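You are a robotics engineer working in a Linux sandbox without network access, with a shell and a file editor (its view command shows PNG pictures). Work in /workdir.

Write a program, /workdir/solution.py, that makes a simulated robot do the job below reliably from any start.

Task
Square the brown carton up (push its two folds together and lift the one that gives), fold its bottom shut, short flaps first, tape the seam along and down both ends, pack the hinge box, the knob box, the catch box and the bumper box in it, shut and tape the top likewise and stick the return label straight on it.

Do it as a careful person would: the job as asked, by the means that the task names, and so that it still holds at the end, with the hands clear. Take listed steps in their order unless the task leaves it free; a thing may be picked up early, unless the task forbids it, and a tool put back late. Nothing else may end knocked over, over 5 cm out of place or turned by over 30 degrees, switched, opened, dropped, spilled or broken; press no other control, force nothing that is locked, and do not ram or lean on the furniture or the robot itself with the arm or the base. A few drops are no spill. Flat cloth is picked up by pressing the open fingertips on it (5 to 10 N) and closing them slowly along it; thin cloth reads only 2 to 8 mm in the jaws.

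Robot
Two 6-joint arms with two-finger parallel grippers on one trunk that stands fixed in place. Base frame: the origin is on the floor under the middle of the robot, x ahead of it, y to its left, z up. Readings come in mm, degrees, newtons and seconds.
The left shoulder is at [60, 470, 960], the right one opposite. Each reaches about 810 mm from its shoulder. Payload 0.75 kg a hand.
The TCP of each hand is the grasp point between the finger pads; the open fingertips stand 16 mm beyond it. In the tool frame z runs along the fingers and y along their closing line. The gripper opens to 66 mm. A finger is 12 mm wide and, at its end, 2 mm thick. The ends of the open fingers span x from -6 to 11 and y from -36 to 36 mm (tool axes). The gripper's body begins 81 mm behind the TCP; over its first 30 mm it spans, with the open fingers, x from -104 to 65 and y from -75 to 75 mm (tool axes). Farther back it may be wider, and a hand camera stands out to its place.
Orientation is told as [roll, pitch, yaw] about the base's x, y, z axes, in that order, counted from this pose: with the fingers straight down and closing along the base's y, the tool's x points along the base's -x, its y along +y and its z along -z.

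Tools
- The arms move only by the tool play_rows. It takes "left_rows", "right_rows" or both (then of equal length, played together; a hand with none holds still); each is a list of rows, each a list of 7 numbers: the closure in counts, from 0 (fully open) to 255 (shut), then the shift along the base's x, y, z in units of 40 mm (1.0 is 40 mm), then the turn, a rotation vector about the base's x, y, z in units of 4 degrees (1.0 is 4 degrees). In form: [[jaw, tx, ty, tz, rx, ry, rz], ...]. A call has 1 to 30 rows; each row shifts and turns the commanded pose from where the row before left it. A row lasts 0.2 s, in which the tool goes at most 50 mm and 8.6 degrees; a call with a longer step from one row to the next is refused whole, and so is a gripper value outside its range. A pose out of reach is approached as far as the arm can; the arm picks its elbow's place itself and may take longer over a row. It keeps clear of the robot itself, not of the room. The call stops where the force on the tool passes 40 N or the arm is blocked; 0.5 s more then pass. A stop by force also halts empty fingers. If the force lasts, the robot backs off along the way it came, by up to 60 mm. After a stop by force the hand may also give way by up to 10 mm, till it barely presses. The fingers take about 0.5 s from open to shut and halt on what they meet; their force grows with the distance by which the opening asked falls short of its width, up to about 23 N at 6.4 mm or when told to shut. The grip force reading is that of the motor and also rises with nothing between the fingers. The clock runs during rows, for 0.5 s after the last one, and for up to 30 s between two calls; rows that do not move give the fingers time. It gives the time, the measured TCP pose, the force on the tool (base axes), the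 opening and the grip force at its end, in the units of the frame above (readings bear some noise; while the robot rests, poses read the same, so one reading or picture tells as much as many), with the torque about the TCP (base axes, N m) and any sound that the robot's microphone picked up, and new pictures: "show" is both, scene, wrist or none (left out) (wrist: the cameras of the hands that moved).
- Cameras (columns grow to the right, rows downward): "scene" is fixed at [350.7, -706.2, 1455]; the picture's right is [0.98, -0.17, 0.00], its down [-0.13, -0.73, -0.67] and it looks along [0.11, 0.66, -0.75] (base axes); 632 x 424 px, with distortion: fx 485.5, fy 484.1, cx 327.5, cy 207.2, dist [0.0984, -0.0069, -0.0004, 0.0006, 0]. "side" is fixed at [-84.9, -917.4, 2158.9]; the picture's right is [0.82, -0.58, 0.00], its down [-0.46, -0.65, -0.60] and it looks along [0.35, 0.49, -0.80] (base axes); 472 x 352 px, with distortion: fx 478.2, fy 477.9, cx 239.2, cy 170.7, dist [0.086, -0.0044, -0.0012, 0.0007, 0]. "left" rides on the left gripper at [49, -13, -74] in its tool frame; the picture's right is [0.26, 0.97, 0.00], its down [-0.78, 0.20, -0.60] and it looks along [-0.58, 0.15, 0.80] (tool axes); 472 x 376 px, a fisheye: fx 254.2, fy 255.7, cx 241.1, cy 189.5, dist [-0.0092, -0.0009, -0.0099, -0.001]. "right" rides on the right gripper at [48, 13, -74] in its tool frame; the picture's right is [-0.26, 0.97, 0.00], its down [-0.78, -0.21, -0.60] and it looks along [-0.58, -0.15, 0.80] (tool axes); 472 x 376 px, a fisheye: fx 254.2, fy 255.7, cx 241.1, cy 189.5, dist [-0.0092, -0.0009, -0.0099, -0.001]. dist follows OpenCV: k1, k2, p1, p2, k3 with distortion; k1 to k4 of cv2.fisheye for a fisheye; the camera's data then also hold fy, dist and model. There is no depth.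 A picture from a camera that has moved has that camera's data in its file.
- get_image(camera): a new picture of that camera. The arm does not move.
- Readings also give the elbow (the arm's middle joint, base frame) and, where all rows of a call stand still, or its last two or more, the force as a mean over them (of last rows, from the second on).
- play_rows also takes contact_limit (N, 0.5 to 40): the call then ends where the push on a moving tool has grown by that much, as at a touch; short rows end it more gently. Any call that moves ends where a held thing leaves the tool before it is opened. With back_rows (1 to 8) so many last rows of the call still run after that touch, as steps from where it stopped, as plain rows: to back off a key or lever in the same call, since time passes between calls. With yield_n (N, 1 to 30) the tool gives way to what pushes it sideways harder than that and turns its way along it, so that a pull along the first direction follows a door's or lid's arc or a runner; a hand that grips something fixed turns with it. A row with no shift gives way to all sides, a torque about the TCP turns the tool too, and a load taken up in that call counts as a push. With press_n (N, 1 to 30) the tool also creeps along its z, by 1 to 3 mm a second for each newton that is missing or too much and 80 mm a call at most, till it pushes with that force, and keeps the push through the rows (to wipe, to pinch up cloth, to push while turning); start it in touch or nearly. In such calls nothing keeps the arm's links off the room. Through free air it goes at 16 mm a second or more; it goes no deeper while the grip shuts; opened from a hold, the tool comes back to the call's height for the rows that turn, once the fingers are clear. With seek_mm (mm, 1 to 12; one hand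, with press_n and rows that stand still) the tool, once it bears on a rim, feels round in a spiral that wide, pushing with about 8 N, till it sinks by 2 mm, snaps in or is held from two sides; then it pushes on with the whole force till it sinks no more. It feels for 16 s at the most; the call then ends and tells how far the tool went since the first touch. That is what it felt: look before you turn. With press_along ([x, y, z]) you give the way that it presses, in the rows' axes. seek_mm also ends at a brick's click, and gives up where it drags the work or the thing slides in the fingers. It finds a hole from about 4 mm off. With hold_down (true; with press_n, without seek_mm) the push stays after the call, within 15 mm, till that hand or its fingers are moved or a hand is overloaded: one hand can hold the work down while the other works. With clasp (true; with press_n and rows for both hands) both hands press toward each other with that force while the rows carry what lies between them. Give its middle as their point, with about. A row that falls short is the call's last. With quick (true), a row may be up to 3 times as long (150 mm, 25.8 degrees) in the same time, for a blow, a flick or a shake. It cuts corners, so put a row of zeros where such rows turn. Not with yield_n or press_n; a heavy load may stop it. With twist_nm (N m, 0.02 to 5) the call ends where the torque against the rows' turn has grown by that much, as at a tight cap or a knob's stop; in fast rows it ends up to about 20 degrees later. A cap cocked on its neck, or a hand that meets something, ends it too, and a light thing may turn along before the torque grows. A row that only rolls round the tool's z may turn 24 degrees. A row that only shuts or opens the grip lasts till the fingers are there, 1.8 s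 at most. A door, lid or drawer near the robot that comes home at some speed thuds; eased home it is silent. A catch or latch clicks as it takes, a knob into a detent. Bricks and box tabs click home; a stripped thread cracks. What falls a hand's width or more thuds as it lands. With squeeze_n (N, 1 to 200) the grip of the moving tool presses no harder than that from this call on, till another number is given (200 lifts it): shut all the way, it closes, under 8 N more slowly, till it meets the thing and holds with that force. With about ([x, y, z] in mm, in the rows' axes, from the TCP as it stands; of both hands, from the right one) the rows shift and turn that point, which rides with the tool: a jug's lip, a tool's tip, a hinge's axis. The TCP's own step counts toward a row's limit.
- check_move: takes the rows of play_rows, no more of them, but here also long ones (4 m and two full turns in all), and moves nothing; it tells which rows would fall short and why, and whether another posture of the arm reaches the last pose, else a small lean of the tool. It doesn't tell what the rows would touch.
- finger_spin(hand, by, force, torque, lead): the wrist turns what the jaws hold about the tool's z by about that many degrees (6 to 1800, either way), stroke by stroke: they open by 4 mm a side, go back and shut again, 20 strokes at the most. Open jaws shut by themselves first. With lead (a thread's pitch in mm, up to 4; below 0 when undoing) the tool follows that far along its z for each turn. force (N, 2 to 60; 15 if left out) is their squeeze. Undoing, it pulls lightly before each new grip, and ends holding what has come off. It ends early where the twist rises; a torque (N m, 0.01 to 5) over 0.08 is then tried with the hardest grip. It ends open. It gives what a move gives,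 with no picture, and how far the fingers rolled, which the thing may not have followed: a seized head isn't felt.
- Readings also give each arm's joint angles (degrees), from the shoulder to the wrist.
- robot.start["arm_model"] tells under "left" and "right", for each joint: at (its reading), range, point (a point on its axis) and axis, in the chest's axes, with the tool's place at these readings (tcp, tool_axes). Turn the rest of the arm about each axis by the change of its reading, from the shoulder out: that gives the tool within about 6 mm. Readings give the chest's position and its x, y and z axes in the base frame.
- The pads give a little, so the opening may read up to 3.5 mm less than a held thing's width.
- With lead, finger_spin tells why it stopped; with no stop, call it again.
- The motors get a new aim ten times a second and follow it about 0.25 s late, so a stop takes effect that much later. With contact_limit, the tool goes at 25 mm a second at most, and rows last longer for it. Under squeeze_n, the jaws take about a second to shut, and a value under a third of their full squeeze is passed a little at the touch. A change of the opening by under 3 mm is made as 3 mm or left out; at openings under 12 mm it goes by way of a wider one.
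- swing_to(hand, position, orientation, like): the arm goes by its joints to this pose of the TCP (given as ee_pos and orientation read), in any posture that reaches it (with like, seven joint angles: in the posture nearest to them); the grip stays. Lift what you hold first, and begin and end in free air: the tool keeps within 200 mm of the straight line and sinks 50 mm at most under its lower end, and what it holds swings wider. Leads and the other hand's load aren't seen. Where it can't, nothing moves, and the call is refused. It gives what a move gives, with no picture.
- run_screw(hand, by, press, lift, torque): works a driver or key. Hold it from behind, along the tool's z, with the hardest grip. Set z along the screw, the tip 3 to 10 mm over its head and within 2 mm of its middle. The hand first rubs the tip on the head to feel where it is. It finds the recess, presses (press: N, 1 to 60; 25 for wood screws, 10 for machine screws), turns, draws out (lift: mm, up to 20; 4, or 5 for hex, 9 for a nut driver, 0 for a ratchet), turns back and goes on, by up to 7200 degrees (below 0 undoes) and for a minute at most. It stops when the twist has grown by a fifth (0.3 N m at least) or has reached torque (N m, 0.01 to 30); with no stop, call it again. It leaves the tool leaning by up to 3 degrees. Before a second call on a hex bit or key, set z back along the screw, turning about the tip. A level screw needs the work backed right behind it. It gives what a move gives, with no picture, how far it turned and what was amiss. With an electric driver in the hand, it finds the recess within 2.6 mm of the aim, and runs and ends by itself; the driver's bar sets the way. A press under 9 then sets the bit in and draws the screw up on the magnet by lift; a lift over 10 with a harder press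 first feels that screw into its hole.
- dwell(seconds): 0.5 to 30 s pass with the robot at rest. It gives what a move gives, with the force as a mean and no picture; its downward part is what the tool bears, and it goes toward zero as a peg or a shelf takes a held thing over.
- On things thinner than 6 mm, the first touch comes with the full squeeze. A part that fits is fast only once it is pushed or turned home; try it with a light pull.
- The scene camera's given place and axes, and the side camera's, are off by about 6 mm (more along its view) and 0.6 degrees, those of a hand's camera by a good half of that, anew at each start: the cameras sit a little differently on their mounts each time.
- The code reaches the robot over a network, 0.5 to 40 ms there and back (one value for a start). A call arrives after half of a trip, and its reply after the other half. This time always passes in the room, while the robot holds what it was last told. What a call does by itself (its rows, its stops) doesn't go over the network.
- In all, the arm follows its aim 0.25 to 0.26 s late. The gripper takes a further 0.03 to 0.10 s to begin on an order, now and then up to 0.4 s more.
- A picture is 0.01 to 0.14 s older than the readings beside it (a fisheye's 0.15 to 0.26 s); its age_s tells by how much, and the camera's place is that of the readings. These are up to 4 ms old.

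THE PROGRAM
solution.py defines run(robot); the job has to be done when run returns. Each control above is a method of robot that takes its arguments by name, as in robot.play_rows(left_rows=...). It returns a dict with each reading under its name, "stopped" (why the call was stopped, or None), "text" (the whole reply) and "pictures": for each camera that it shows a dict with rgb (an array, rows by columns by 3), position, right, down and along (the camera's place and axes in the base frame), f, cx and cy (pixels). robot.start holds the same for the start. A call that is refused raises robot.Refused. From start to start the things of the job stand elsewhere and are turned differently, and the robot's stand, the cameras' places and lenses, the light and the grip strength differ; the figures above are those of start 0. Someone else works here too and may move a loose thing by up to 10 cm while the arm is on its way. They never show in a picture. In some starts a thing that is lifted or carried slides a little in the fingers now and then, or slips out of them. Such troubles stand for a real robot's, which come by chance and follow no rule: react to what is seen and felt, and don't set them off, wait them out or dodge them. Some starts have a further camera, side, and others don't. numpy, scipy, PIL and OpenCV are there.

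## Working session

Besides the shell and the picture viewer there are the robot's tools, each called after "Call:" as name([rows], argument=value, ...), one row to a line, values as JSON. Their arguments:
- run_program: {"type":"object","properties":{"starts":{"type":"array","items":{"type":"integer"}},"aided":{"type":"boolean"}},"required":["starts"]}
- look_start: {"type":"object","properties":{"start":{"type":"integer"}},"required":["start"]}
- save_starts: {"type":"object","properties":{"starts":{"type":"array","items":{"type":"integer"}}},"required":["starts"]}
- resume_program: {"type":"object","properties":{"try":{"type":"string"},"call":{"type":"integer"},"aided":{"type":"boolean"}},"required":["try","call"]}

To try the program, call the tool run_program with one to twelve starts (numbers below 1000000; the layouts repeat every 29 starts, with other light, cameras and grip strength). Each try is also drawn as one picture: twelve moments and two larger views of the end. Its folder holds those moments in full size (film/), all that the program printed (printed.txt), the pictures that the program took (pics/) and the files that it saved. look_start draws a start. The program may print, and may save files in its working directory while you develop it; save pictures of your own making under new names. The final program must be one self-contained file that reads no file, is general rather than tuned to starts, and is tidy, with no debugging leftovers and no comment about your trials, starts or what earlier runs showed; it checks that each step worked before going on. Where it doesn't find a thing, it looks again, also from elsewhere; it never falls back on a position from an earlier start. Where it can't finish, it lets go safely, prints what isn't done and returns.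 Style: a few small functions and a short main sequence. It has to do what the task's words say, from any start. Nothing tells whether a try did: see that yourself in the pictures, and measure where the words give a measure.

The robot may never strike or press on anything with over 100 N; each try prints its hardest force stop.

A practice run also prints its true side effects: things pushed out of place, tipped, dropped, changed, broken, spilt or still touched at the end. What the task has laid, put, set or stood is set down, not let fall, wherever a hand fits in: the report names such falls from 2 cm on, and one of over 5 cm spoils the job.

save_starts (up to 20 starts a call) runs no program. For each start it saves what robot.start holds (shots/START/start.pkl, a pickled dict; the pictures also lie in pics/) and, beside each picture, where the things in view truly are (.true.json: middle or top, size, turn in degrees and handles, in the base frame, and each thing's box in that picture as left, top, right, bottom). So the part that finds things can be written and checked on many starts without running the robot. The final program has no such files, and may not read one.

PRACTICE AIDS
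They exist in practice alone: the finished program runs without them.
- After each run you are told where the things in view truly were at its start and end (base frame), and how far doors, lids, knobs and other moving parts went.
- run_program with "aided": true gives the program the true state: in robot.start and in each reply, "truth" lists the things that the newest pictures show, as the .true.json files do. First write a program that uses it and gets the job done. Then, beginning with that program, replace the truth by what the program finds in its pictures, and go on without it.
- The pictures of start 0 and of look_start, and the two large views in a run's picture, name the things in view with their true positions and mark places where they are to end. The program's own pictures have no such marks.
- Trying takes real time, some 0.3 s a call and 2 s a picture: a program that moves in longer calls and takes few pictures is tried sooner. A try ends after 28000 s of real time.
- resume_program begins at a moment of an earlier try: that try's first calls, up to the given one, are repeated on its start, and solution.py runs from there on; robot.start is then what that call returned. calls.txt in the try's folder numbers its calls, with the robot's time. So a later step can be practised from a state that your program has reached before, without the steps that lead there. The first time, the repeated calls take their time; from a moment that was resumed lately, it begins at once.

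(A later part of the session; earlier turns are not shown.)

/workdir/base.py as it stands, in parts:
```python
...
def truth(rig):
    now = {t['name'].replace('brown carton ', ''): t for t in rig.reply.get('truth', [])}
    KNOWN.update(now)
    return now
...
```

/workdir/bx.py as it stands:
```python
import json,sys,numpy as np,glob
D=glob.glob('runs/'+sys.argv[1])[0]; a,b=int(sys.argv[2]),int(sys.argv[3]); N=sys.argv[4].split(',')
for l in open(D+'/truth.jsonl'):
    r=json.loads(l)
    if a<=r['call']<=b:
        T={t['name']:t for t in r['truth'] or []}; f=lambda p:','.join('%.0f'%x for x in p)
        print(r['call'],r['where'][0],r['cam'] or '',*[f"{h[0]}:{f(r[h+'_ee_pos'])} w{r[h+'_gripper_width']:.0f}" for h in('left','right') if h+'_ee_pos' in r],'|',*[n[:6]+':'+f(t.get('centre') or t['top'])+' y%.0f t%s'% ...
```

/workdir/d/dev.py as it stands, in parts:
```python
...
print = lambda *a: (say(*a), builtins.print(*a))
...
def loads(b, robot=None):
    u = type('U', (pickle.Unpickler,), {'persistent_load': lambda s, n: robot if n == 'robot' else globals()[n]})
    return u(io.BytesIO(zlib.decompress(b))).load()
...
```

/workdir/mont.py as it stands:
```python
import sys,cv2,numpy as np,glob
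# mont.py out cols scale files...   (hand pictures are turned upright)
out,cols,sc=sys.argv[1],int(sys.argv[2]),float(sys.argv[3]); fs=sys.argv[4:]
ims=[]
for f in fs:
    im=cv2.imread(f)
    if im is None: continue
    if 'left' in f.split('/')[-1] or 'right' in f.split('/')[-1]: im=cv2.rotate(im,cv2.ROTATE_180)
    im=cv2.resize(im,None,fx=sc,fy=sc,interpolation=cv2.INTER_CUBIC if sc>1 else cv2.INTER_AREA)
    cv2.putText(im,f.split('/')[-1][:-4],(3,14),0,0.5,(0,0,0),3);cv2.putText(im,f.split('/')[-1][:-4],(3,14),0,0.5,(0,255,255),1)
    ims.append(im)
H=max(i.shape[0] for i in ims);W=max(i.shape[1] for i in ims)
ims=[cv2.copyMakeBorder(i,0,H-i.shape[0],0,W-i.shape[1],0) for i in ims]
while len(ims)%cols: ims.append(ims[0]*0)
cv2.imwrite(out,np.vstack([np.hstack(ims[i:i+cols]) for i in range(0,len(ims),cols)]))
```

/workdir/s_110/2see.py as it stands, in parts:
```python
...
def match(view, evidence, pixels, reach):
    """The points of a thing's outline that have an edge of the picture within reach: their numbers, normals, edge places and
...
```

View /workdir/v/a.png

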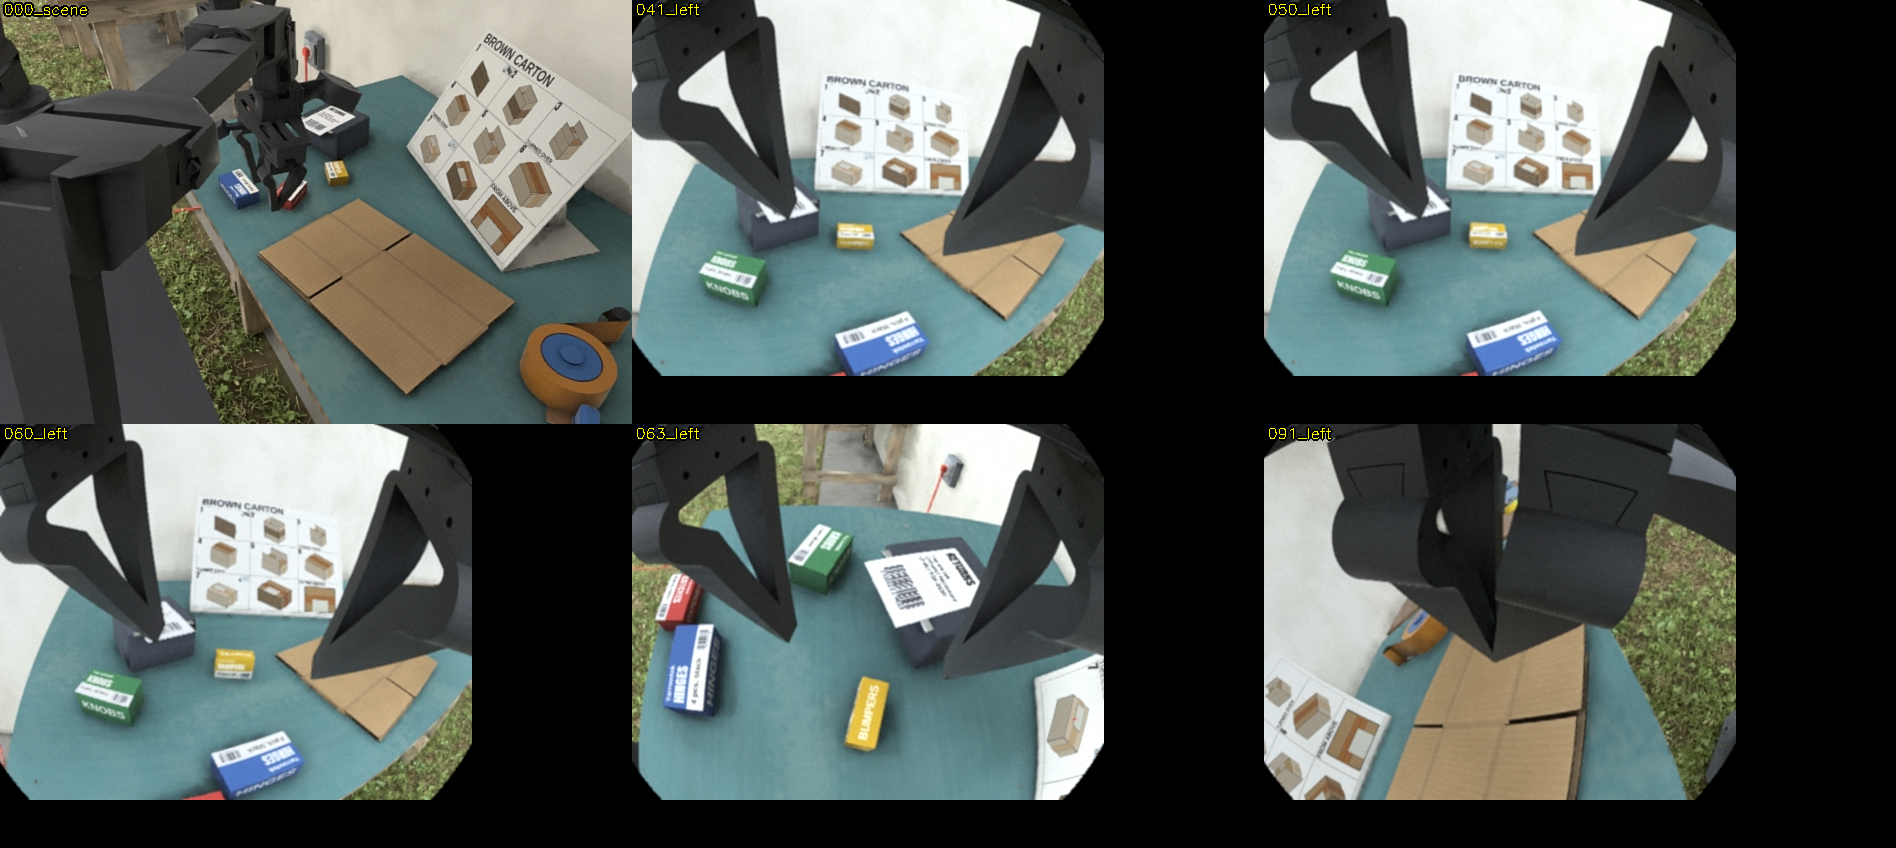

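```bash
cd /workdir; grep -c 'draw_nearer' runs/111_start*/log.txt | tr '\n' ' '; echo; grep -l draw_nearer runs/*/log.txt | tr '\n' ' '; cat s/6carton.py; ls runs/068* -d | wc -l
```

```text
runs/111_start0/log.txt:1 runs/111_start1/log.txt:0 runs/111_start10/log.txt:1 runs/111_start11/log.txt:0 runs/111_start2/log.txt:1 runs/111_start3/log.txt:2 runs/111_start4/log.txt:3 runs/111_start5/log.txt:4 runs/111_start6/log.txt:3 runs/111_start7/log.txt:0 runs/111_start8/log.txt:1 runs/111_start9/log.txt:2 
runs/069_start16/log.txt runs/098_start0/log.txt runs/098_start2/log.txt runs/101_start0/log.txt runs/101_start2/log.txt runs/101_start3/log.txt runs/101_start4/log.txt runs/101_start5/log.txt runs/110_start0/log.txt runs/110_start3/log.txt runs/110_start5/log.txt runs/110_start9/log.txt runs/111_start0/log.txt runs/111_start10/log.txt runs/111_start2/log.txt runs/111_start3/log.txt runs/111_start4/log.txt runs/111_start5/log.txt runs/111_start6/log.txt runs/111_start8/log.txt runs/111_start9/log.txt 

# ---------------------------------------------------------------- squaring the carton

def wedging(F, lean, w=-137, z=0):
    """The shut left fingers at the flat carton's near edge, where the lower layer stands out a little."""
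    return at_tip(F.at(-60, w, z), tool(F.yaw + 90, 43, 90) @ turn((0, 1, 0), -lean), SHUT)


def lifting(F, twist, tilt, roll):
    """The right hand's lower finger beside the right fold, against it, on the arc that this fold makes, and away again."""
    arc = [(33 + 142 * cos(a), 2 + 142 * sin(a)) for a in (0, 12, 25, 40, 55, 70, 85, 100, 115, 128, 140)]
    return [at_tip(F.at(s, -62, z), tool(F.yaw + 180 - twist, tilt, roll), OPEN, aside=-33) for s, z in [(201, 0), *arc, (15, 168), (115, 180)]]


def plan_square(job, F):
    """The merit of squaring the carton at this place, and the best lean of the left hand and way of the right."""
    things = job.things(job.carton)
    left = max((merit(job.left, wedging(F, lean, -125, 0), things) - 0.1 * abs(lean - 15), lean) for lean in (10, 20, 30))
    ways = [(lifting(F, twist, tilt, roll), 0.1 * abs(twist - 20) + 0.2 * abs(tilt - 40)) for twist in (20, 40, 0) for tilt in (40, 32) for roll in (90, -90)]
    right = max(((min(merit(job.right, way[0], things), 12 + 2 * ease("right", way[:12:5])) - cost, way) for way, cost in ways), key=lambda w: w[0])
    room = gap(F.moved(-25, 5, F.size + (50, 10, 0)), things)
    firm = job.inside([F.at(-60, -137, 0), F.at(201, -62, 0)])
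    behind = max(632, job.table[..., 0].min() + 385) - F.footprint()[:, 0].max()
    return min(left[0], right[0], 15 + room, 10 + firm, 25 + behind), left[1], right[1]


def turning(A, B):
    return [[A.towards(B, k).at(s, w, 10) for k in np.linspace(0, 1, 4)] for s, w in ((-155, -45), (140, 0))]


def plan_slide(job, goal):
    """The merit of the best place to which the right hand slides the flat carton before both turn it to the goal, and that place."""
    F, things = job.carton, job.things(job.carton)

    def worth(via):
        room = min(gap(a.towards(b, k), things) for a, b in ((F, via), (via, goal)) for k in (0.3, 0.5, 0.7, 0.9))
        return min(room, 15) + 3 * min(ease("left", pressing(job.left, turning(via, goal)[0][:1])), 4) - 5 * (via is not F)
    vias = [Frame(*goal.at(s, w, 0)[:2], F.yaw, F.size) for s in (-50, -25, 0, 25) for w in (-50, -25, 0)]
    return max(((worth(via), via) for via in [F] + vias), key=lambda plan: plan[0])


def see_flat(job, near):
    job.fly({job.right: (*gaze(near.c, 360, bearing(near.c - SHOULDER["right"]), 10), OPEN)})
    job.carton = find_flat(job.look("right", *job.fixed), near) or search(job, find_flat)


def bring_round(job):
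    """Slides and turns the flat carton to where both hands can work on it."""
    places = [Frame(x, y, yaw, job.carton.size) for x in range(430, 500, 15) for y in range(-300, -50, 25) for yaw in (-102, -110, -118)]
    best, goal = max(((min(plan_square(job, F)[0], 25) - 0.01 * np.linalg.norm(F.pose - (450, -170, -105)), F) for F in places), key=lambda p: p[0])
    for tries in range(7):
        F = job.carton
        if plan_square(job, F)[0] > best - 6 - 2 * tries:
            return
        via = plan_slide(job, goal)[1]
        if np.linalg.norm(via.c - F.c) > 15:
            drag(job, {job.right: [F.at(0, 0, 11), via.at(0, 0, 11)]})
        else:
            via = goal
            drag(job, dict(zip(job.hands, turning(F, goal))))
            job.park(job.left)
        see_flat(job, via)
    raise Failed("the flat carton could not be brought within reach")


def touch(job, poses):
    """How much higher than reckoned each hand meets the table at its pose."""
    job.settle({h: raised(pose, 7) for h, pose in poses.items()}, 80)
    job.move({h: h.aim for h in poses}, rest=9, press_n=3, press_along=[0, 0, -1])
    heights = {h: h.pose[0][2] - pose[0][2] for h, pose in poses.items()}
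    job.settle({h: raised(pose, heights[h] + 12) for h, pose in poses.items()}, 80)
    return heights


def square(job):
    """The left hand holds the lower layer down, while the right pushes the other fold towards it and lifts that till the creases have set."""
    left, right = job.hands
    _, lean, way = plan_square(job, job.carton)
    job.fly({left: raised(wedging(job.carton, lean), 130), right: raised(way[0], 130)}, 110)
    before, F = job.carton, find_flat(job.look("left", "right"), job.carton)
    if not F or np.linalg.norm(F.pose - before.pose) > 15:
        raise Failed("the flat carton has moved")
    job.carton, (_, lean, way) = F, plan_square(job, F)
    heights = touch(job, {left: wedging(F, lean), right: way[0]})
    way, edge = [raised(pose, heights[right]) for pose in way], lambda w, z: wedging(F, lean, w, heights[left] + z)
    job.move({left: edge(-137, 6), right: raised(way[0], 7)}, speed=40, rest=1)
    tell(job, 'lev', F)
    job.move({left: edge(-114, 6)}, speed=40, rest=1)
    tell(job, 'in', F, 'l')
    job.move({left: pushing("left", edge(-114, 3.5), 2 * F.v - 10 * UP)}, speed=20, rest=2)
    tell(job, 'pressed %.1f' % (left.tip()[2] - TABLE - heights[left]), F, 'l')
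    if not 1.2 < left.tip()[2] - TABLE - heights[left] < 6.5:
        raise Failed("the left fingers missed the carton's lower layer")
    job.move({right: [raised(way[1], 3), *way[2:4]]}, speed=45, rest=1)
    tell(job, '25', F)
    job.carton = F.moved(-75, 10, (227, 254, 157))
    job.move({right: way[4:12]}, speed=100)
    job.wait(12)
    tell(job, '135', F)
    job.move({right: way[12:]})
    job.move({left: [edge(-118, 12), edge(-150, 30), edge(-160, 120)]})
    tell(job, 'off', F)
6
```

```bash
cd /workdir; cat > dn.py <<'E'
import json,sys,numpy as np,glob,re
for D in sorted(glob.glob('runs/'+sys.argv[1]+'*')):
    L=[re.match(r'\[draw_nearer (\w+)\] #(\d+)',l) for l in open(D+'/log.txt')]; L=[(m[1],int(m[2])) for m in L if m]
    R={r['call']:r for r in map(json.loads,open(D+'/truth.jsonl'))}
    for n,c in L:
        out=[]
        rs=[R[k] for k in range(c-8,c+1) if k in R]
        for r in rs:
            t=[t for t in r['truth'] or [] if t['name']==n+' box']
            if t: out.append('%.0f,%.0f y%.0f t%d'%(*t[0]['centre'][:2],t[0]['yaw'],t[0]['tilt']))
        r=[r for r in rs if r['where'][0]=='drag:5']
        h=r and min(('left','right'),key=lambda h:r[0][h+'_ee_pos'][2])
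        print(D[5:],n,c,out[0],'->',out[-1],h and (h,np.round(r[0][h+'_orientation'])))
E
python3 dn.py 111
```

```text
111_start0 catch 32 572,-20 y88 t0 -> 556,59 y92 t0 ('left', array([ -4., -37., -40.]))
111_start10 bumper 43 451,-78 y165 t0 -> 398,-14 y173 t0 ('right', array([  2., -11.,  44.]))
111_start2 catch 53 494,-44 y0 t0 -> 452,21 y7 t0 ('right', array([  1., -23.,  44.]))
111_start3 catch 42 573,20 y36 t0 -> 498,37 y33 t0 ('left', array([  0., -36., -40.]))
111_start3 catch 50 498,37 y33 t0 -> 432,80 y39 t0 ('right', array([  4., -35.,  43.]))
111_start4 knob 61 468,135 y-68 t0 -> 391,162 y-71 t0 ('left', array([ -3.,   0., -40.]))
111_start4 bumper 79 576,-27 y15 t0 -> 516,26 y22 t0 ('right', array([ -4., -36.,  47.]))
111_start4 bumper 86 516,26 y22 t0 -> 445,69 y20 t0 ('left', array([ -2., -24., -44.]))
111_start5 catch 43 443,-32 y75 t0 -> 401,33 y82 t0 ('right', array([ -2., -10.,  48.]))
111_start5 bumper 61 586,-101 y124 t0 -> 532,-79 y124 t90 ('right', array([ -1., -22.,  35.]))
111_start5 bumper 69 532,-79 y124 t90 -> 516,-67 y115 t180 ('right', array([ -1., -22.,  39.]))
111_start5 bumper 77 516,-67 y115 t180 -> 449,-52 y120 t165 ('right', array([ -2., -10.,  41.]))
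111_start6 bumper 32 597,144 y-108 t0 -> 599,143 y-108 t0 ('left', array([  1., -22., -32.]))
111_start6 bumper 39 599,143 y-108 t0 -> 598,141 y-108 t0 ('left', array([  1., -22., -32.]))
111_start6 bumper 46 598,141 y-108 t0 -> 569,149 y-108 t90 ('left', array([  1., -22., -33.]))
111_start8 catch 47 561,-43 y134 t0 -> 518,19 y140 t0 ('right', array([ -4., -37.,  46.]))
111_start9 hinge 62 611,-68 y145 t0 -> 540,-42 y147 t0 ('right', array([ -0., -35.,  36.]))
111_start9 hinge 70 540,-42 y147 t0 -> 495,5 y149 t0 ('right', array([ -1., -23.,  41.]))
```

```bash
cd /workdir; sed -n '78,92p' runs/111_start6/log.txt | cut -c1-250; python3 bx.py 111_start6 409 416 'inside,carton f,knob' | cut -c1-220 | head; ls runs/111_start6/pics | awk -F_ '$1>440 && $1<480' | grep png | tr '\n' ' '
```

```text
[pack_box knob] #382 t=709  fbf=90 ftf=-52 lbf=90 lw=87 carton:487,-110,792 y-49 t90 inside:429,-160,748 y-49
== 7 shut and tape the top
[step] #382 t=709  fbf=90 ftf=-52 lbf=90 lw=87 carton:487,-110,792 y-49 t90 inside:429,-160,748 y-49
[fold_short_flaps] #407 t=769  ftf=-52 lbf=90 ltf=89 lw=88 rbf=90 rtf=73 carton:457,-25,792 y-51 t90
  #415 !! hands (70, 5) slack (0, 'r', 5)
  #415 STOP ['fold_long_flaps:10', 'shut:9'] stopped in row 11 (right hand): the force on the tool passed its limit at 47 N (the readings are from after the stop); the command
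  FAILED fold_long_flaps a move was stopped: stopped in row 11 (right hand): the force on the tool passed its limit at 47 N (the readings are from after the stop); the commanded pose is now the measured one
[fold_long_flaps] #415 t=784  ftf=15 ltf=88 lw=87 rbf=90 rtf=72 carton:465,-24,782 y-46 t55
Trying again: a move was stopped: stopped in row 11 (right hand): the force on the tool passed its limit at 47 N (the readings are from after the stop); the commanded pose is now the measured one.
  #425 !! hands (99, 0) slack (-1, 'l', 0)
  #439 !! hands (70, 5) slack (0, 'r', 5)
  #440 !! hands (13, 7) slack (20, 'l', 8)
  #440 STOP ['fold_long_flaps:11', 'shut:9'] stopped in row 16 (left hand): the arm was blocked; the commanded pose is now the measured one
  FAILED fold_long_flaps a move was stopped: stopped in row 16 (left hand): the arm was blocked; the commanded pose is now the measured one
[fold_long_flaps] #440 t=832  ftf=15 ltf=88 lw=87 rbf=90 rtf=73 carton:492,5,792 y-45 t90 inside:438,-50,748 y-45
409 view_carton:2 left | knob b:460,-113,773 y43 t90 brown :481,-6,867 y0 tNone
410 view_carton:2 right | knob b:460,-113,773 y43 t90 brown :481,-6,867 y0 tNone
411 view_carton:2 scene | knob b:460,-113,773 y43 t90 brown :481,-6,867 y0 tNone
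412 view_carton:2 side | knob b:460,-113,773 y43 t90 brown :481,-6,867 y0 tNone
413 fold_long_flaps:7  l:504,29,864 w0 r:304,-138,919 w0 | knob b:460,-113,773 y43 t90 brown :481,-6,867 y0 tNone
414 fold_long_flaps:9  l:480,3,849 w0 r:302,-138,918 w0 | knob b:446,-132,773 y45 t90 brown :461,-26,869 y0 tNone
415 fold_long_flaps:10  l:503,24,850 w0 r:360,-77,927 w0 | knob b:480,-104,790 y44 t90 brown :495,5,860 y0 tNone
416 withdraw:11  l:502,41,941 w0 r:360,-77,926 w0 | knob b:481,-103,790 y44 t90 brown :501,12,856 y0 tNone
448_left.png 449_right.png 450_scene.png 451_side.png 459_left.png 460_right.png 461_scene.png 462_side.png 472_left.png 473_right.png 474_scene.png 475_side.png 
```

```bash
cd /workdir; grep -A60 '== 6' runs/111_start4/log.txt | grep -v '!! hands\|packed' | cut -c1-200 | head -60; grep -n 'left the tool\|Trying' runs/111_start*/log.txt | grep -v 'fold_short\|start4' | cut -c1-170
```

```text
== 6 pack the boxes
[step] #270 t=504  fbf=90 lbf=94 lw=88 rbf=94 carton:434,-28,792 y-49 t90
[open_wide] #286 t=540  ftf=-49 lw=88 rbf=94 carton:454,-91,792 y-49 t90
  #293 pick l catch True w43.2 ('in tool', '-4,-1,13', 't', 0)
[carry catch] #297 t=563  ftf=-49 lw=88 rbf=94 carton:454,-91,792 y-49 t90
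  #304 pick r catch True w43.2 ('in tool', '13,-0,6', 't', 0)
[pack_box catch] #322 t=604  fbf=90 ftf=-49 lbf=90 lw=88 carton:455,-92,792 y-49 t90 inside:397,-143,748 y-49
  #329 pick l bumper True w38.0 ('in tool', '-6,-1,9', 't', 1)
[carry bumper] #333 t=630  Kbf=90 fbf=90 ftf=-49 lbf=90 lw=88 carton:455,-92,792 y-49 t90 inside:397,-143,748 y-49
  #340 pick r bumper True w38.0 ('in tool', '9,-0,6', 't', 0)
[pack_box bumper] #355 t=665  fbf=90 ftf=-49 lbf=90 lw=88 carton:455,-93,792 y-49 t90 inside:397,-143,748 y-49
  #362 pick l hinge True w49.3 ('in tool', '-3,-1,11', 't', 0)
[carry hinge] #366 t=689  Kbf=90 fbf=90 ftf=-49 lbf=90 lw=88 carton:455,-93,792 y-49 t90 inside:397,-143,748 y-49
  #373 pick r hinge True w49.3 ('in tool', '22,0,4', 't', 0)
[pack_box hinge] #391 t=731  fbf=90 ftf=-49 lbf=90 lw=88 carton:456,-94,792 y-48 t90 inside:399,-145,748 y-48
  #398 pick l knob True w51.3 ('in tool', '-4,-1,20', 't', 0)
[carry knob] #402 t=754  Kbf=90 fbf=90 ftf=-49 lbf=90 lw=88 carton:456,-94,792 y-48 t90 inside:399,-145,748 y-48
  #409 pick r knob True w51.3 ('in tool', '22,-0,10', 't', 0)
[pack_box knob] #422 t=784  fbf=90 ftf=-49 lbf=90 lw=88 carton:456,-94,792 y-48 t90 inside:399,-145,748 y-48
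== 7 shut and tape the top
[step] #422 t=784  fbf=90 ftf=-49 lbf=90 lw=88 carton:456,-94,792 y-48 t90 inside:399,-145,748 y-48
[fold_short_flaps] #447 t=843  ftf=-49 ltf=89 lw=88 rbf=90 rtf=90 carton:435,-30,792 y-50 t90
[fold_long_flaps] #458 t=891  Ktf=53 ftf=8 ltf=89 lw=88 rbf=90 rtf=90 carton:406,-65,792 y-48 t90
[fold_long_flaps] #482 t=960  Ktf=53 ftf=53 ltf=89 lw=88 rbf=90 rtf=90 carton:430,-30,792 y-49 t90
[take_gun] #494 t=982  Ktf=53 ftf=53 ltf=89 lw=88 carton:430,-30,792 y-49 t90
  #495 STOP ['hang_gun:3', 'tape:8'] stopped in row 9 (right hand): the held thing left the tool; the commanded pose is now the measured one
  #495 hang_gun:3 {'heard': 'thud'}
Trying again: a move was stopped: stopped in row 9 (right hand): the held thing left the tool; the commanded pose is now the measured one.
  #507_58 gun  None err False 0.00/0 
  #521_59 gun  None err False 0.27/52 
  #535_60 gun  None err False 0.28/51 
  FAILED take_gun a thing is no longer to be found
[take_gun] #535 t=1035  Ktf=53 ftf=53 ltf=89 lw=88 rbf=90 rtf=90 carton:430,-30,792 y-49 t90
Trying again: a thing is no longer to be found.
  #548_62 gun  None err False 0.00/0 
  #562_63 gun  None err False 0.28/56 
  #576_64 gun  None err False 0.28/51 
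  FAILED take_gun a thing is no longer to be found
[take_gun] #576 t=1088  Ktf=53 ftf=53 ltf=89 lw=88 rbf=90 rtf=90 carton:430,-30,792 y-49 t90
Gave up because a thing is no longer to be found. Not done: shut and tape the top, stick the label on.
runs/111_start0/log.txt:103:Trying again: the tape broke.
runs/111_start0/log.txt:123:Trying again: the tape broke.
runs/111_start1/log.txt:66:  #304 STOP ['carry:11', 'pack_box:6'] stopped in row 3 (left hand): the held thing left the tool; the commanded pose is now the measured one
runs/111_start1/log.txt:67:  FAILED carry a move was stopped: stopped in row 3 (left hand): the held thing left the tool; the commanded pose is now the measured one
runs/111_start1/log.txt:69:  FAILED pack_box a move was stopped: stopped in row 3 (left hand): the held thing left the tool; the commanded pose is now the measured one
runs/111_start1/log.txt:71:Trying again: a move was stopped: stopped in row 3 (left hand): the held thing left the tool; the commanded pose is now the measured one.
runs/111_start1/log.txt:74:  #325 STOP ['pick_box:13', 'pick_box:1'] stopped in row 4 (right hand): the held thing left the tool; the commanded pose is now the measured o
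runs/111_start1/log.txt:75:  FAILED pack_box a move was stopped: stopped in row 4 (right hand): the held thing left the tool; the commanded pose is now the measured one
runs/111_start1/log.txt:77:Trying again: a move was stopped: stopped in row 4 (right hand): the held thing left the tool; the commanded pose is now the measured one.
runs/111_start10/log.txt:18:Trying again: the carton is not square.
runs/111_start10/log.txt:48:Trying again: a move was stopped: out of reach.
runs/111_start10/log.txt:68:Trying again: a move was stopped: out of reach.
runs/111_start11/log.txt:38:Trying again: the tape gun is not seen in the fingers.
runs/111_start11/log.txt:52:Trying again: the tape gun is not seen in the fingers.
runs/111_start2/log.txt:118:Trying again: the flaps do not stay folded.
runs/111_start2/log.txt:164:Trying again: the flaps do not stay folded.
runs/111_start5/log.txt:61:Trying again: the roller does not get over the carton's edge.
runs/111_start5/log.txt:82:Trying again: a move was stopped: stopped in row 24 (right hand): the arm was blocked; the commanded pose is now the measured one.
runs/111_start6/log.txt:86:Trying again: a move was stopped: stopped in row 11 (right hand): the force on the tool passed its limit at 47 N (the readings are from after t
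runs/111_start6/log.txt:93:Trying again: a move was stopped: stopped in row 16 (left hand): the arm was blocked; the commanded pose is now the measured one.
runs/111_start8/log.txt:104:Trying again: the tape broke.
runs/111_start8/log.txt:121:Trying again: the tape broke.
```

```bash
cd /workdir; python3 bx.py 111_start4 486 500 'gun' | cut -c1-200; python3 - <<'E'
import json
for l in open('/workdir/runs/111_start4/truth.jsonl'):
    r=json.loads(l)
    if r['call'] in (493,494,495,499,520):
        print(r['call'],[ {k:t[k] for k in t if k in('centre','yaw','tilt','handles','foot_top_z')} for t in r['truth'] or [] if 'gun' in t['name']], r.get('right_orientation'))
E
grep -n 'left the tool\|STOP' runs/111_start4/log.txt | cut -c1-170; grep -n 'slip\|slid' runs/111_start4/*.txt runs/111_start1/*.txt | head; ls runs/111_start4 | grep -v '^ck_\|^find_'; sed -n '/^def lying_gun/,/^def /p;/^HANDLE/,+3p' s/2see.py
```

```text
486 view_carton:2 scene |
487 view_carton:2 side |
488 park:3  l:338,301,1023 w66 r:251,-207,1088 w66 |
489 hover:2  l:338,301,1022 w66 r:382,-641,916 w66 | blue t:486,-616,769 y6 t0
490 hover:3 right | blue t:486,-616,769 y6 t0
491 take_gun:4  l:337,302,1022 w66 r:402,-639,834 w66 | blue t:486,-616,769 y6 t0
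492 take_gun:5  l:337,302,1022 w66 r:404,-639,783 w66 | blue t:486,-616,769 y6 t0
493 take_gun:6  l:337,302,1022 w66 r:403,-638,783 w22 | blue t:486,-615,769 y5 t0
494 take_gun:10  l:337,302,1022 w66 r:404,-641,1078 w22 | blue t:441,-619,990 y6 t61
495 hang_gun:3  l:337,302,1022 w66 r:380,-448,1126 w0 | blue t:342,-399,767 y17 t174
496 withdraw:10  l:337,302,1022 w66 r:380,-448,1126 w0 | blue t:342,-399,767 y17 t174
497 withdraw:11  l:331,305,1046 w66 r:380,-448,1126 w0 | blue t:342,-399,767 y17 t174
498 withdraw:11  l:332,304,1046 w66 r:368,-460,1142 w0 | blue t:342,-399,767 y17 t174
499 park:3  l:336,298,1019 w66 r:338,-384,1018 w66 | blue t:342,-399,767 y17 t174
500 view_carton:1  l:246,77,1061 w66 r:255,-208,1087 w66 | blue t:342,-399,767 y17 t174
493 [{'centre': [486.0, -615.0, 769.0], 'yaw': 5.0, 'tilt': 0, 'foot_top_z': [740.0, 798.0], 'handles': [[395.0, -641.0, 769.0]]}] [-1.3, -7.4, 10.4]
494 [{'centre': [441.0, -619.0, 990.0], 'yaw': 6.0, 'tilt': 61, 'foot_top_z': [841.0, 1138.0], 'handles': [[397.0, -642.0, 1071.0]]}] [-1.9, -6.6, 9.5]
495 [{'centre': [342.0, -399.0, 767.0], 'yaw': 17.0, 'tilt': 174, 'foot_top_z': [721.0, 812.0], 'handles': [[248.0, -410.0, 758.0]]}] [-2.3, -41.6, 42.2]
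499 [{'centre': [342.0, -399.0, 767.0], 'yaw': 17.0, 'tilt': 174, 'foot_top_z': [721.0, 812.0], 'handles': [[248.0, -410.0, 758.0]]}] [-2.7, -14.3, 39.0]
520 [{'centre': [342.0, -399.0, 767.0], 'yaw': 17.0, 'tilt': 174, 'foot_top_z': [721.0, 812.0], 'handles': [[248.0, -410.0, 758.0]]}] None
9:  #41 STOP ['pick_box:13', 'pick_box:1'] stopped in row 4 (left hand): the held thing left the tool; the commanded pose is now the measured one
10:  FAILED carry a move was stopped: stopped in row 4 (left hand): the held thing left the tool; the commanded pose is now the measured one
12:  FAILED make_room a move was stopped: stopped in row 4 (left hand): the held thing left the tool; the commanded pose is now the measured one
14:Trying again: a move was stopped: stopped in row 4 (left hand): the held thing left the tool; the commanded pose is now the measured one.
15:  #49 STOP ['pick_box:9', 'pick_box:1'] stopped in row 4 (left hand): the force on the tool passed its limit at 57 N (the readings are from after the stop); the comman
38:  #156 STOP ['fold_short_flaps:14', 'shut:7'] stopped in row 3 (left hand): the held thing left the tool; the commanded pose is now the measured one
111:  #495 STOP ['hang_gun:3', 'tape:8'] stopped in row 9 (right hand): the held thing left the tool; the commanded pose is now the measured one
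113:Trying again: a move was stopped: stopped in row 9 (right hand): the held thing left the tool; the commanded pose is now the measured one.
calls.txt
film
film.png
log.txt
pics
printed.txt
solution.py
truth.jsonl
HANDLE = np.array([[(x0, *a), (x0, *b), (x1, *b), (x1, *a)] for a, b in zip(SECTION, SECTION[1:] + SECTION[:1])
                   for x0, x1 in ((-296.5, -240), (-240, -166.5))])
HUB = np.array([[(38 * cos(a + b) - 107, 38 * sin(a + b) + 59.5, 24) for b in (0, 30, 180, 210)] for a in range(0, 180, 30)])

def lying_gun(x, y, yaw):
    return Frame(x, y, yaw).at(141.5, -51, 30) + np.vstack([HANDLE, HUB]) @ turn(UP, yaw).T
```

```bash
cd /workdir; grep -n 'left the tool' runs/*/log.txt | grep -v 'fold_short\|FAILED\|Trying' | sed 's/stopped in//; s/: the held.*//' | cut -c1-150 | tail -32; grep -B8 -A3 'left the tool' runs/110_start7/log.txt | grep -v fold_ | cut -c1-170 | tail -16
```

```text
runs/098_start1/log.txt:32:  #119 STOP ['take_gun:12', 'tape:4']  row 8 (right hand)
runs/101_start1/log.txt:5:  #21 STOP ['pick_box:13', 'pick_box:1']  row 4 (left hand)
runs/101_start1/log.txt:14:  #42 STOP ['carry:11', 'make_room:6']  row 18 (left hand)
runs/110_start7/log.txt:66:  #213 STOP ['hang_gun:3', 'tape:6']  row 7 (right hand)
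runs/111_start1/log.txt:66:  #304 STOP ['carry:11', 'pack_box:6']  row 3 (left hand)
runs/111_start1/log.txt:74:  #325 STOP ['pick_box:13', 'pick_box:1']  row 4 (right hand)
runs/111_start4/log.txt:9:  #41 STOP ['pick_box:13', 'pick_box:1']  row 4 (left hand)
runs/111_start4/log.txt:111:  #495 STOP ['hang_gun:3', 'tape:8']  row 9 (right hand)
Trying again: a move was stopped: out of reach.
  #198 !! hands (99, 0) slack (-10, 'r', 0)
  #199 !! hands (99, 0) slack (-11, 'r', 0)
  #200 !! hands (99, 0) slack (-10, 'r', 0)
  #200 park:3 {'right hand out of reach, approached as far as the arm can': "row 2 (row 2: the arm can't take that pose from this posture; short by 14.0 mm and 4.0 degree
  REACH ['park:3', 'withdraw:13'] [38.9, 30.6, 0.0, 66.9, 45.5, 62.7, -73.4] [-13.3, 6.4, 0.0, 117.3, -27.7, -0.4, 25.1]
  #201 !! hands (99, 0) slack (0, 'r', 0)
[take_gun] #212 t=403  Kbf=90 fbf=90 lbf=97 lw=87 carton:325,-131,866 y-47 t90 inside:382,-78,911 y-47
  #213 STOP ['hang_gun:3', 'tape:6'] stopped in row 7 (right hand): the held thing left the tool; the commanded pose is now the measured one
  #213 hang_gun:3 {'heard': 'thud'}
Trying again: a move was stopped: stopped in row 7 (right hand): the held thing left the tool; the commanded pose is now the measured one.
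  #225_28 gun  None err False 0.00/0 
  #239_29 gun  None err False 0.25/67 
  #253_30 gun  None err False 0.23/57 
```

```bash
cd /workdir; cat s/2see.py
```

```text
# ---------------------------------------------------------------- pictures

# Each paint's typical log(red / green) and log(blue / green), once the picture is balanced on the table's colour.
PAINTS = {"table": [(-.29, 0), (-.21, -.01)], "dark": [(0, 0), (-.06, .08), (.05, -.09)], "card": [(.19, -.28), (.26, -.41)],
          "orange": [(.4, -.53), (.42, -.8)], "yellow": [(.21, -.95), (.18, -.68)], "red": [(.7, -.08)], "blue": [(-.4, .42), (-.22, .3)],
          "green": [(-.47, -.35), (-.28, -.2)], "grass": [(0, -.33), (-.03, -.6), (-.04, -.82), (.08, -.48)], "white": []}
CARD = ("card", "orange")
CAMERAS = ("left", "right", "scene", "side")


class Calibration:
    """For each camera, the error of its mounting (shift, turn) and the zero errors of the six joints that carry it."""

    def __init__(self):
        self.errors, self.balance = np.zeros((4, 12)), {}
        on_hand, fixed = [2.5] * 3 + [0.3] * 3 + [1, 0.8, 1, 2.5, 2, 2.5], [5] * 3 + [0.5] * 3 + [1] * 6
        self.trust = np.diag(vec(*on_hand * 2, *fixed * 2) ** -2)

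    def of(self, camera):
        return self.errors[CAMERAS.index(camera)]


def paint_map(rgb, camera, balances):
    """The index of each pixel's paint."""
    level = np.log(cv2.GaussianBlur(rgb, (0, 0), 0.7) + 4)
    tone = np.dstack([level[..., 0] - level[..., 1], level[..., 2] - level[..., 1], level.mean(-1)])
    table = tone[(tone[..., 0] < -0.17) & (abs(tone[..., 1]) < 0.16) & (tone[..., 2] > 3.8)]
    if len(table) > 6000:
        balances[camera] = np.median(table, axis=0) + (0.29, 0, 0)
    tone -= balances.get(camera, vec(0, 0, 4.7))
    kinds, samples = zip(*[(i, s) for i, paint in enumerate(PAINTS.values()) for s in paint])
    paint = np.uint8(kinds)[np.argmin([(tone[..., 0] - a) ** 2 + (tone[..., 1] - b) ** 2 for a, b in samples], axis=0)]
    paint[(paint == 1) & (tone[..., 2] > 0.05)] = len(PAINTS) - 1
    paint[rgb.max(-1) < 22] = 1
    return paint


class View:
    """A picture and its camera, which is fixed or rides on a hand whose pose was read."""

    def __init__(self, camera, data, calibration, read=None):
        self.camera, self.data, self.calibration, self.read = camera, data, calibration, read
        self.rgb = np.float32(data["rgb"])
        self.paint = paint_map(self.rgb, camera, calibration.balance)
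        p, R = read or (np.zeros(3), np.eye(3))
        self.mount = (data["position"] - p) @ R, R.T @ np.column_stack([data[k] for k in ("right", "down", "along")])

    def shows(self, paints, hiding=("dark",)):
        """1 where the picture has one of the paints, 0 where something may hide them, else -1."""
        return np.float32([1 if name in paints else 0 if name in hiding else -1 for name in PAINTS])[self.paint]

    def place(self, errors=None):
        errors = self.calibration.of(self.camera) if errors is None else errors
        p, R = nudged(self.camera, *self.read, errors[6:]) if self.read else (np.zeros(3), np.eye(3))
        return p + R @ (self.mount[0] + errors[:3]), R @ self.mount[1] @ spun(errors[3:6])

    def pixels(self, points, errors=None):
        origin, axes = self.place(errors)
        x, y, z = np.moveaxis((points - origin) @ axes, -1, 0)
        k = self.data["dist"]
        if self.data["model"] == "fisheye":
            r = np.hypot(x, y) + 1e-9
            angle = np.arctan2(r, z)
            scale = angle / r * np.polyval([*k[3::-1], 1], np.minimum(angle, 1.2) ** 2)
        else:
            z = np.maximum(z, 1)
            scale = np.polyval([k[4], k[1], k[0], 1], np.minimum((x * x + y * y) / z / z, 1.5)) / z
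        return np.stack([self.data["f"] * x * scale + self.data["cx"], self.data["fy"] * y * scale + self.data["cy"]], -1)


def sample(image, pixels, smooth=cv2.INTER_NEAREST):
    return cv2.remap(image, np.float32(pixels), None, smooth)


def rim(faces, count=12):
    """Points round each four-cornered face."""
    return faces[:, :, None] + (np.arange(count) + 0.5)[:, None] / count * (np.roll(faces, -1, 1) - faces)[:, :, None]


def cover(view, pixels):
    mask = np.zeros(view.paint.shape, np.uint8)
    for face in pixels:
        cv2.fillPoly(mask, [np.int32(8 * np.clip(face.reshape(-1, 2), -3000, 3000))], 1, shift=3)
    return mask


def match(view, evidence, pixels, reach):
    """The points of a thing's outline that have an edge of the picture within reach: their numbers, normals, edge places and
    weights. Last, how much outline lies on an edge, and how much is in plain sight."""
    mask, along = cover(view, pixels), np.gradient(pixels, axis=2).reshape(-1, 2)
    pixels, step = pixels.reshape(-1, 2), np.linalg.norm(along, axis=1)
    normal = along[:, ::-1] * (1, -1) / (step[:, None] + 1e-9)
    outward = np.diff(np.int8(sample(mask, pixels[:, None] + vec(2.5, -2.5)[:, None] * normal[:, None])))[:, 0]
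    which = np.flatnonzero(outward * (pixels > 4).all(1) * (pixels < vec(*mask.shape[::-1]) - 5).all(1))
    if not len(which):
        return which, normal[which], pixels[which], step[which], np.zeros(2)
    normal, offsets = normal[which] * outward[which, None], np.arange(-reach - 4.0, reach + 5)
    lines = pixels[which, None] + offsets[:, None] * normal[:, None]
    seen = sample(evidence, lines)
    edge = cv2.filter2D(seen, -1, vec(1, 1, 1, 0, 0, 0, -1, -1, -1)[None] / 6) > 0.8
    nearest = offsets[np.argmin(np.where(edge, abs(offsets), 99), axis=1)]
    slope = np.linalg.norm(np.gradient(sample(view.rgb, lines, cv2.INTER_LINEAR), axis=1), axis=2)
    weight = slope ** 4 * edge * (abs(offsets - nearest[:, None]) < 4) + 1e-9
    shift, found, share = weight @ offsets / weight.sum(1), edge.any(1), np.minimum(step[which], 12) / 12
    agrees = found & (abs(shift) < 2.5)
    plain = agrees | (seen[:, [reach, -reach - 1]] != 0).all(1)
    return which[found], normal[found], (pixels[which] + shift[:, None] * normal)[found], share[found], vec(share @ agrees, share @ plain)


def slopes_of(view, outlines, errors, found):
    """How far each matched point misses its edge, and how that changes with the shape's parameters and the camera's errors."""
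    which, normal, edges = found[:3]
    miss = lambda points, errors: ((view.pixels(points.reshape(-1, 3)[which], errors) - edges) * normal).sum(1)
    base = miss(outlines[0], errors)
    changed = [miss(points, errors) for points in outlines[1:]] + [miss(outlines[0], errors + 0.01 * e) for e in np.eye(12)]
    return base, (np.array(changed) - base).T / 0.01


class Fit:
    """A shape's parameters, fitted to its outline in some views together with the calibration and a little play in each view."""

    def __init__(self, shape, guess, doubt, views, evidence, reaches=(30, 22, 14, 8, 5, 5)):
        self.calibration, n = views[0].calibration, len(guess)
        prior = np.r_[guess, self.calibration.errors.ravel(), np.zeros(6 * len(views))]
        trust = block_diag(np.diag((vec(*doubt) + 1e-3) ** -2), self.calibration.trust, np.diag(np.tile([1.0] * 3 + [16] * 3, len(views))))
        spread = np.zeros((len(views), 12, len(prior)))
        for i, view in enumerate(views):
            spread[i, :, n + 12 * CAMERAS.index(view.camera):][:, :12] = np.eye(12)
            spread[i, :6, n + 48 + 6 * i:][:, :6] = np.eye(6)
        x = prior.copy()
        for reach in reaches:
            outlines = [rim(shape(*x[:n] + 0.01 * e)) for e in np.eye(n + 1, n, -1)]
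            found = [match(view, seen, view.pixels(outlines[0], to @ x), reach) for view, seen, to in zip(views, evidence, spread)]
            parts = [slopes_of(view, outlines, to @ x, f) for view, to, f in zip(views, spread, found)]
            slopes = np.vstack([s @ np.vstack([np.eye(n, len(x)), to]) for (_, s), to in zip(parts, spread)])
            base, share, step = np.concatenate([b for b, _ in parts]), np.concatenate([f[3] for f in found]), np.zeros(len(x))
            for _ in range(6):
                weighted = slopes.T * share / 6 / (1 + ((base + slopes @ step) / (0.3 * reach)) ** 2) ** 2
                step = -np.linalg.solve(weighted @ slopes + trust, weighted @ base + trust @ (x - prior))
            x += step
        covariance = np.linalg.inv(weighted @ slopes + trust)
        self.values, self.doubt = x[:n], np.sqrt(np.diag(covariance))[:n]
        self.errors, self.covariance = x[n:n + 48].reshape(4, 12), covariance[n:n + 48, n:n + 48]
        self.agreed, self.plain = sum(f[4] for f in found)
        self.score, self.share = 2 * self.agreed - self.plain, self.agreed / (self.plain + 1)

    def learn(self):
        self.calibration.errors, self.calibration.trust = self.errors, np.linalg.inv(self.covariance)


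def scan(shape, guess, span, turns, views, evidence, cell=5):
    """Likely poses of a shape, best first: its shadow as cast from each camera is slid over that picture's plan of the table."""
    faces = shape(*guess)
    level, half = faces[..., 2].mean(), int(1.6 * abs(faces[..., :2] - guess[:2]).max() / cell) + 4
    steps = cell * np.arange(-(span // cell) - half, span // cell + half + 1)
    grid = np.dstack(np.broadcast_arrays(guess[0] + steps, guess[1] + steps[:, None], level))
    plans, found = [sample(seen, view.pixels(grid)) for view, seen in zip(views, evidence)], []
    for by in turns:
        pose, score = guess + by * np.eye(len(guess))[2], 0
        faces = shape(*pose)
        for view, plan in zip(views, plans):
            eye, mask = view.place()[0], np.zeros((2 * half + 1,) * 2, np.float32)
            shadow = eye + (faces - eye) * (eye[2] - level) / np.maximum(eye[2] - faces[..., 2:], 20)
            for face in (shadow[..., :2] - guess[:2]) / cell + half:
                cv2.fillPoly(mask, [np.int32(8 * face)], 1, shift=3)
            ring = cv2.dilate(mask, np.ones((7, 7))) - mask
            score = score + cv2.matchTemplate(plan, mask - ring * np.float32(min(1, mask.sum() / (ring.sum() + 1))), cv2.TM_CCORR)
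        _, best, _, place = cv2.minMaxLoc(score)
        pose[:2] += cell * (vec(*place) - span // cell)
        found.append((best, pose))
    return [pose for _, pose in sorted(found, key=lambda f: -f[0])]


def find(shape, paints, guess, views, span, turns, doubt=(), hiding=("dark",), reaches=(14, 10, 7, 5, 5), tries=2):
    """The best fit of a shape of these paints within span of the guess."""
    stressed = [view.shows(paints[:1], (*hiding, *paints)) for view in views]
    starts = scan(shape, vec(*guess), span, turns, views, [np.maximum(seen, (1 + 2 * ("white" in paints[1:])) * seen) for seen in stressed])
    evidence = [view.shows(paints, hiding) for view in views]
    return max((Fit(shape, pose, (30, 30, 20, *doubt), views, evidence, reaches) for pose in starts[:tries]), key=lambda fit: fit.score)


# ---------------------------------------------------------------- the things' shapes

def block(F, s, w, z):
    """The six faces of a block that spans these ranges in a frame."""
    corners = np.array([F.at(a, b, c) for a in s for b in w for c in z])
    return corners[[[0, 1, 3, 2], [4, 5, 7, 6], [0, 1, 5, 4], [2, 3, 7, 6], [0, 2, 6, 4], [1, 3, 7, 5]]]


def box_shape(length, width, height):
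    return lambda x, y, yaw, z=0.0: block(Frame(x, y, yaw), (-length / 2, length / 2), (-width / 2, width / 2), (z, z + height))


def flat_carton(x, y, yaw):
    F = Frame(x, y, yaw)
    return np.concatenate([block(F, (-186, 35), (-127, 127), (0, 4)), block(F, (35, 186), (-123, 123), (2, 6)),
                           block(F, (-186, -35), (-123, 123), (6, 10)), block(F, (-35, 186), (-127, 127), (9, 12.5))])


def lying_carton(x, y, yaw, angle, end):
    """The carton on its front wall, with its short walls raised by an angle and its far end at w = end."""
    F = Frame(x, y, yaw)
    ring = [(-113 + 226 * i + 155 * k * cos(angle), 157 * k * sin(angle)) for i, k in ((0, 0), (1, 0), (1, 1), (0, 1))]
    walls = [[F.at(s, w, z) for (s, z), w in ((a, end), (b, end), (b, -126), (a, -126))] for a, b in zip(ring, ring[1:] + ring[:1])]
    return np.array(walls + [[F.at(s, end, z) for s, z in ring]] * int(end < 100))


def upright_carton(x, y, yaw, skew, top, near, far, left, right):
    """The carton with the rim of its walls at the height top, and its four upper flaps folded in by these angles."""
    F = Frame(x, y, yaw)
    F.v = heading(yaw + 90 + skew)
    faces = [*block(F, (-113.5, 113.5), (-78.5, 78.5), (0, top))]
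    for side, angle, short in ((-1, near, left), (1, far, right)):
        w, z = side * (77.5 - 76 * sin(angle)), top + 1 + 76 * cos(angle)
        faces.append([F.at(-110, side * 77.5, top), F.at(110, side * 77.5, top), F.at(110, w, z), F.at(-110, w, z)])
        s, z = side * (112.5 - 76 * sin(short)), top - 3 + 76 * cos(short)
        faces.append([F.at(side * 112.5, -74, top - 3), F.at(side * 112.5, 74, top - 3), F.at(s, 74, z), F.at(s, -74, z)])
    return np.array(faces)


def label_shape(z):
    return lambda x, y, yaw: block(Frame(x, y, yaw), (-38, 38), (-57, 57), (z, z))[5:]


# The tape gun's blue handle and hub, from the middle of its roller, in the axes that it has lying on the table.
SECTION = [(25.8, -15), (40.8, -15), (44.3, -11.5), (44.3, 11.5), (40.8, 15), (25.8, 15), (22.3, 11.5), (22.3, -11.5)]
HANDLE = np.array([[(x0, *a), (x0, *b), (x1, *b), (x1, *a)] for a, b in zip(SECTION, SECTION[1:] + SECTION[:1])
                   for x0, x1 in ((-296.5, -240), (-240, -166.5))])
HUB = np.array([[(38 * cos(a + b) - 107, 38 * sin(a + b) + 59.5, 24) for b in (0, 30, 180, 210)] for a in range(0, 180, 30)])


def lying_gun(x, y, yaw):
    return Frame(x, y, yaw).at(141.5, -51, 30) + np.vstack([HANDLE, HUB]) @ turn(UP, yaw).T
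```

```bash
cd /workdir; ls runs/111_start4/find_5[0-3]* runs/110_start7/find_2[2-5]*; ls runs/111_start4/pics | grep png | awk -F_ '$1>545 && $1<600' | tr '\n' ' '; python3 bx.py 110_start7 212 214 gun; python3 bx.py 098_start1 118 120 gun; cat t_f.py | head -20
```

```text
runs/110_start7/find_222_27.bin
runs/110_start7/find_225_28.bin
runs/110_start7/find_239_29.bin
runs/110_start7/find_253_30.bin
runs/111_start4/find_504_57.bin
runs/111_start4/find_507_58.bin
runs/111_start4/find_521_59.bin
runs/111_start4/find_535_60.bin
547_right.png 549_left.png 550_right.png 552_left.png 553_right.png 555_left.png 556_right.png 558_left.png 559_right.png 560_scene.png 561_side.png 563_left.png 564_right.png 566_left.png 567_right.png 569_left.png 570_right.png 572_left.png 573_right.png 574_scene.png 575_side.png 582_left.png 583_right.png 584_scene.png 585_side.png 588_right.png 590_left.png 591_right.png 593_left.png 594_right.png 596_left.png 597_right.png 599_left.png 212 take_gun:11  l:343,294,1024 w66 r:477,-605,1074 w22 | blue t:522,-596,983 y-13 t61
213 hang_gun:3  l:343,294,1025 w66 r:427,-516,1109 w0 | blue t:402,-331,767 y6 t176
214 withdraw:10  l:343,294,1024 w66 r:427,-516,1109 w0 | blue t:402,-331,767 y6 t176
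118 take_gun:7  l:338,300,1017 w66 r:388,-558,773 w22 | blue t:474,-525,769 y9 t0
119 take_gun:12  l:338,300,1017 w66 r:412,-553,917 w0 | blue t:468,-546,769 y10 t0
120 withdraw:10  l:338,300,1017 w66 r:412,-553,917 w0 | blue t:468,-546,769 y10 t0
from vis import *
import sys
def blob(run,tag):
    return loads(open(glob.glob(f'runs/{run}*/find_{tag}.bin')[0],'rb').read())
```

```bash
cd /workdir; P=runs/111_start4/pics; python3 mont.py v/a.png 4 0.9 $P/555_left.png $P/556_right.png $P/559_right.png $P/560_scene.png $P/561_side.png $P/553_right.png $P/570_right.png $P/573_right.png; python3 - <<'E'
import json
for D,c in (('110_start7',225),('111_start4',520)):
  for l in open(f'/workdir/runs/{D}/truth.jsonl'):
    r=json.loads(l)
    if r['call']==c: print([t for t in r['truth'] if 'gun' in t['name']])
E
```

```text
[{'name': 'blue tape gun', 'centre': [402.0, -331.0, 767.0], 'size': [307.0, 125.0, 58.0], 'yaw': 6.0, 'tilt': 176, 'foot_top_z': [726.0, 808.0], 'handles': [[307.0, -323.0, 760.0]]}]
[{'name': 'blue tape gun', 'centre': [342.0, -399.0, 767.0], 'size': [307.0, 125.0, 58.0], 'yaw': 17.0, 'tilt': 174, 'foot_top_z': [721.0, 812.0], 'handles': [[248.0, -410.0, 758.0]]}]
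```

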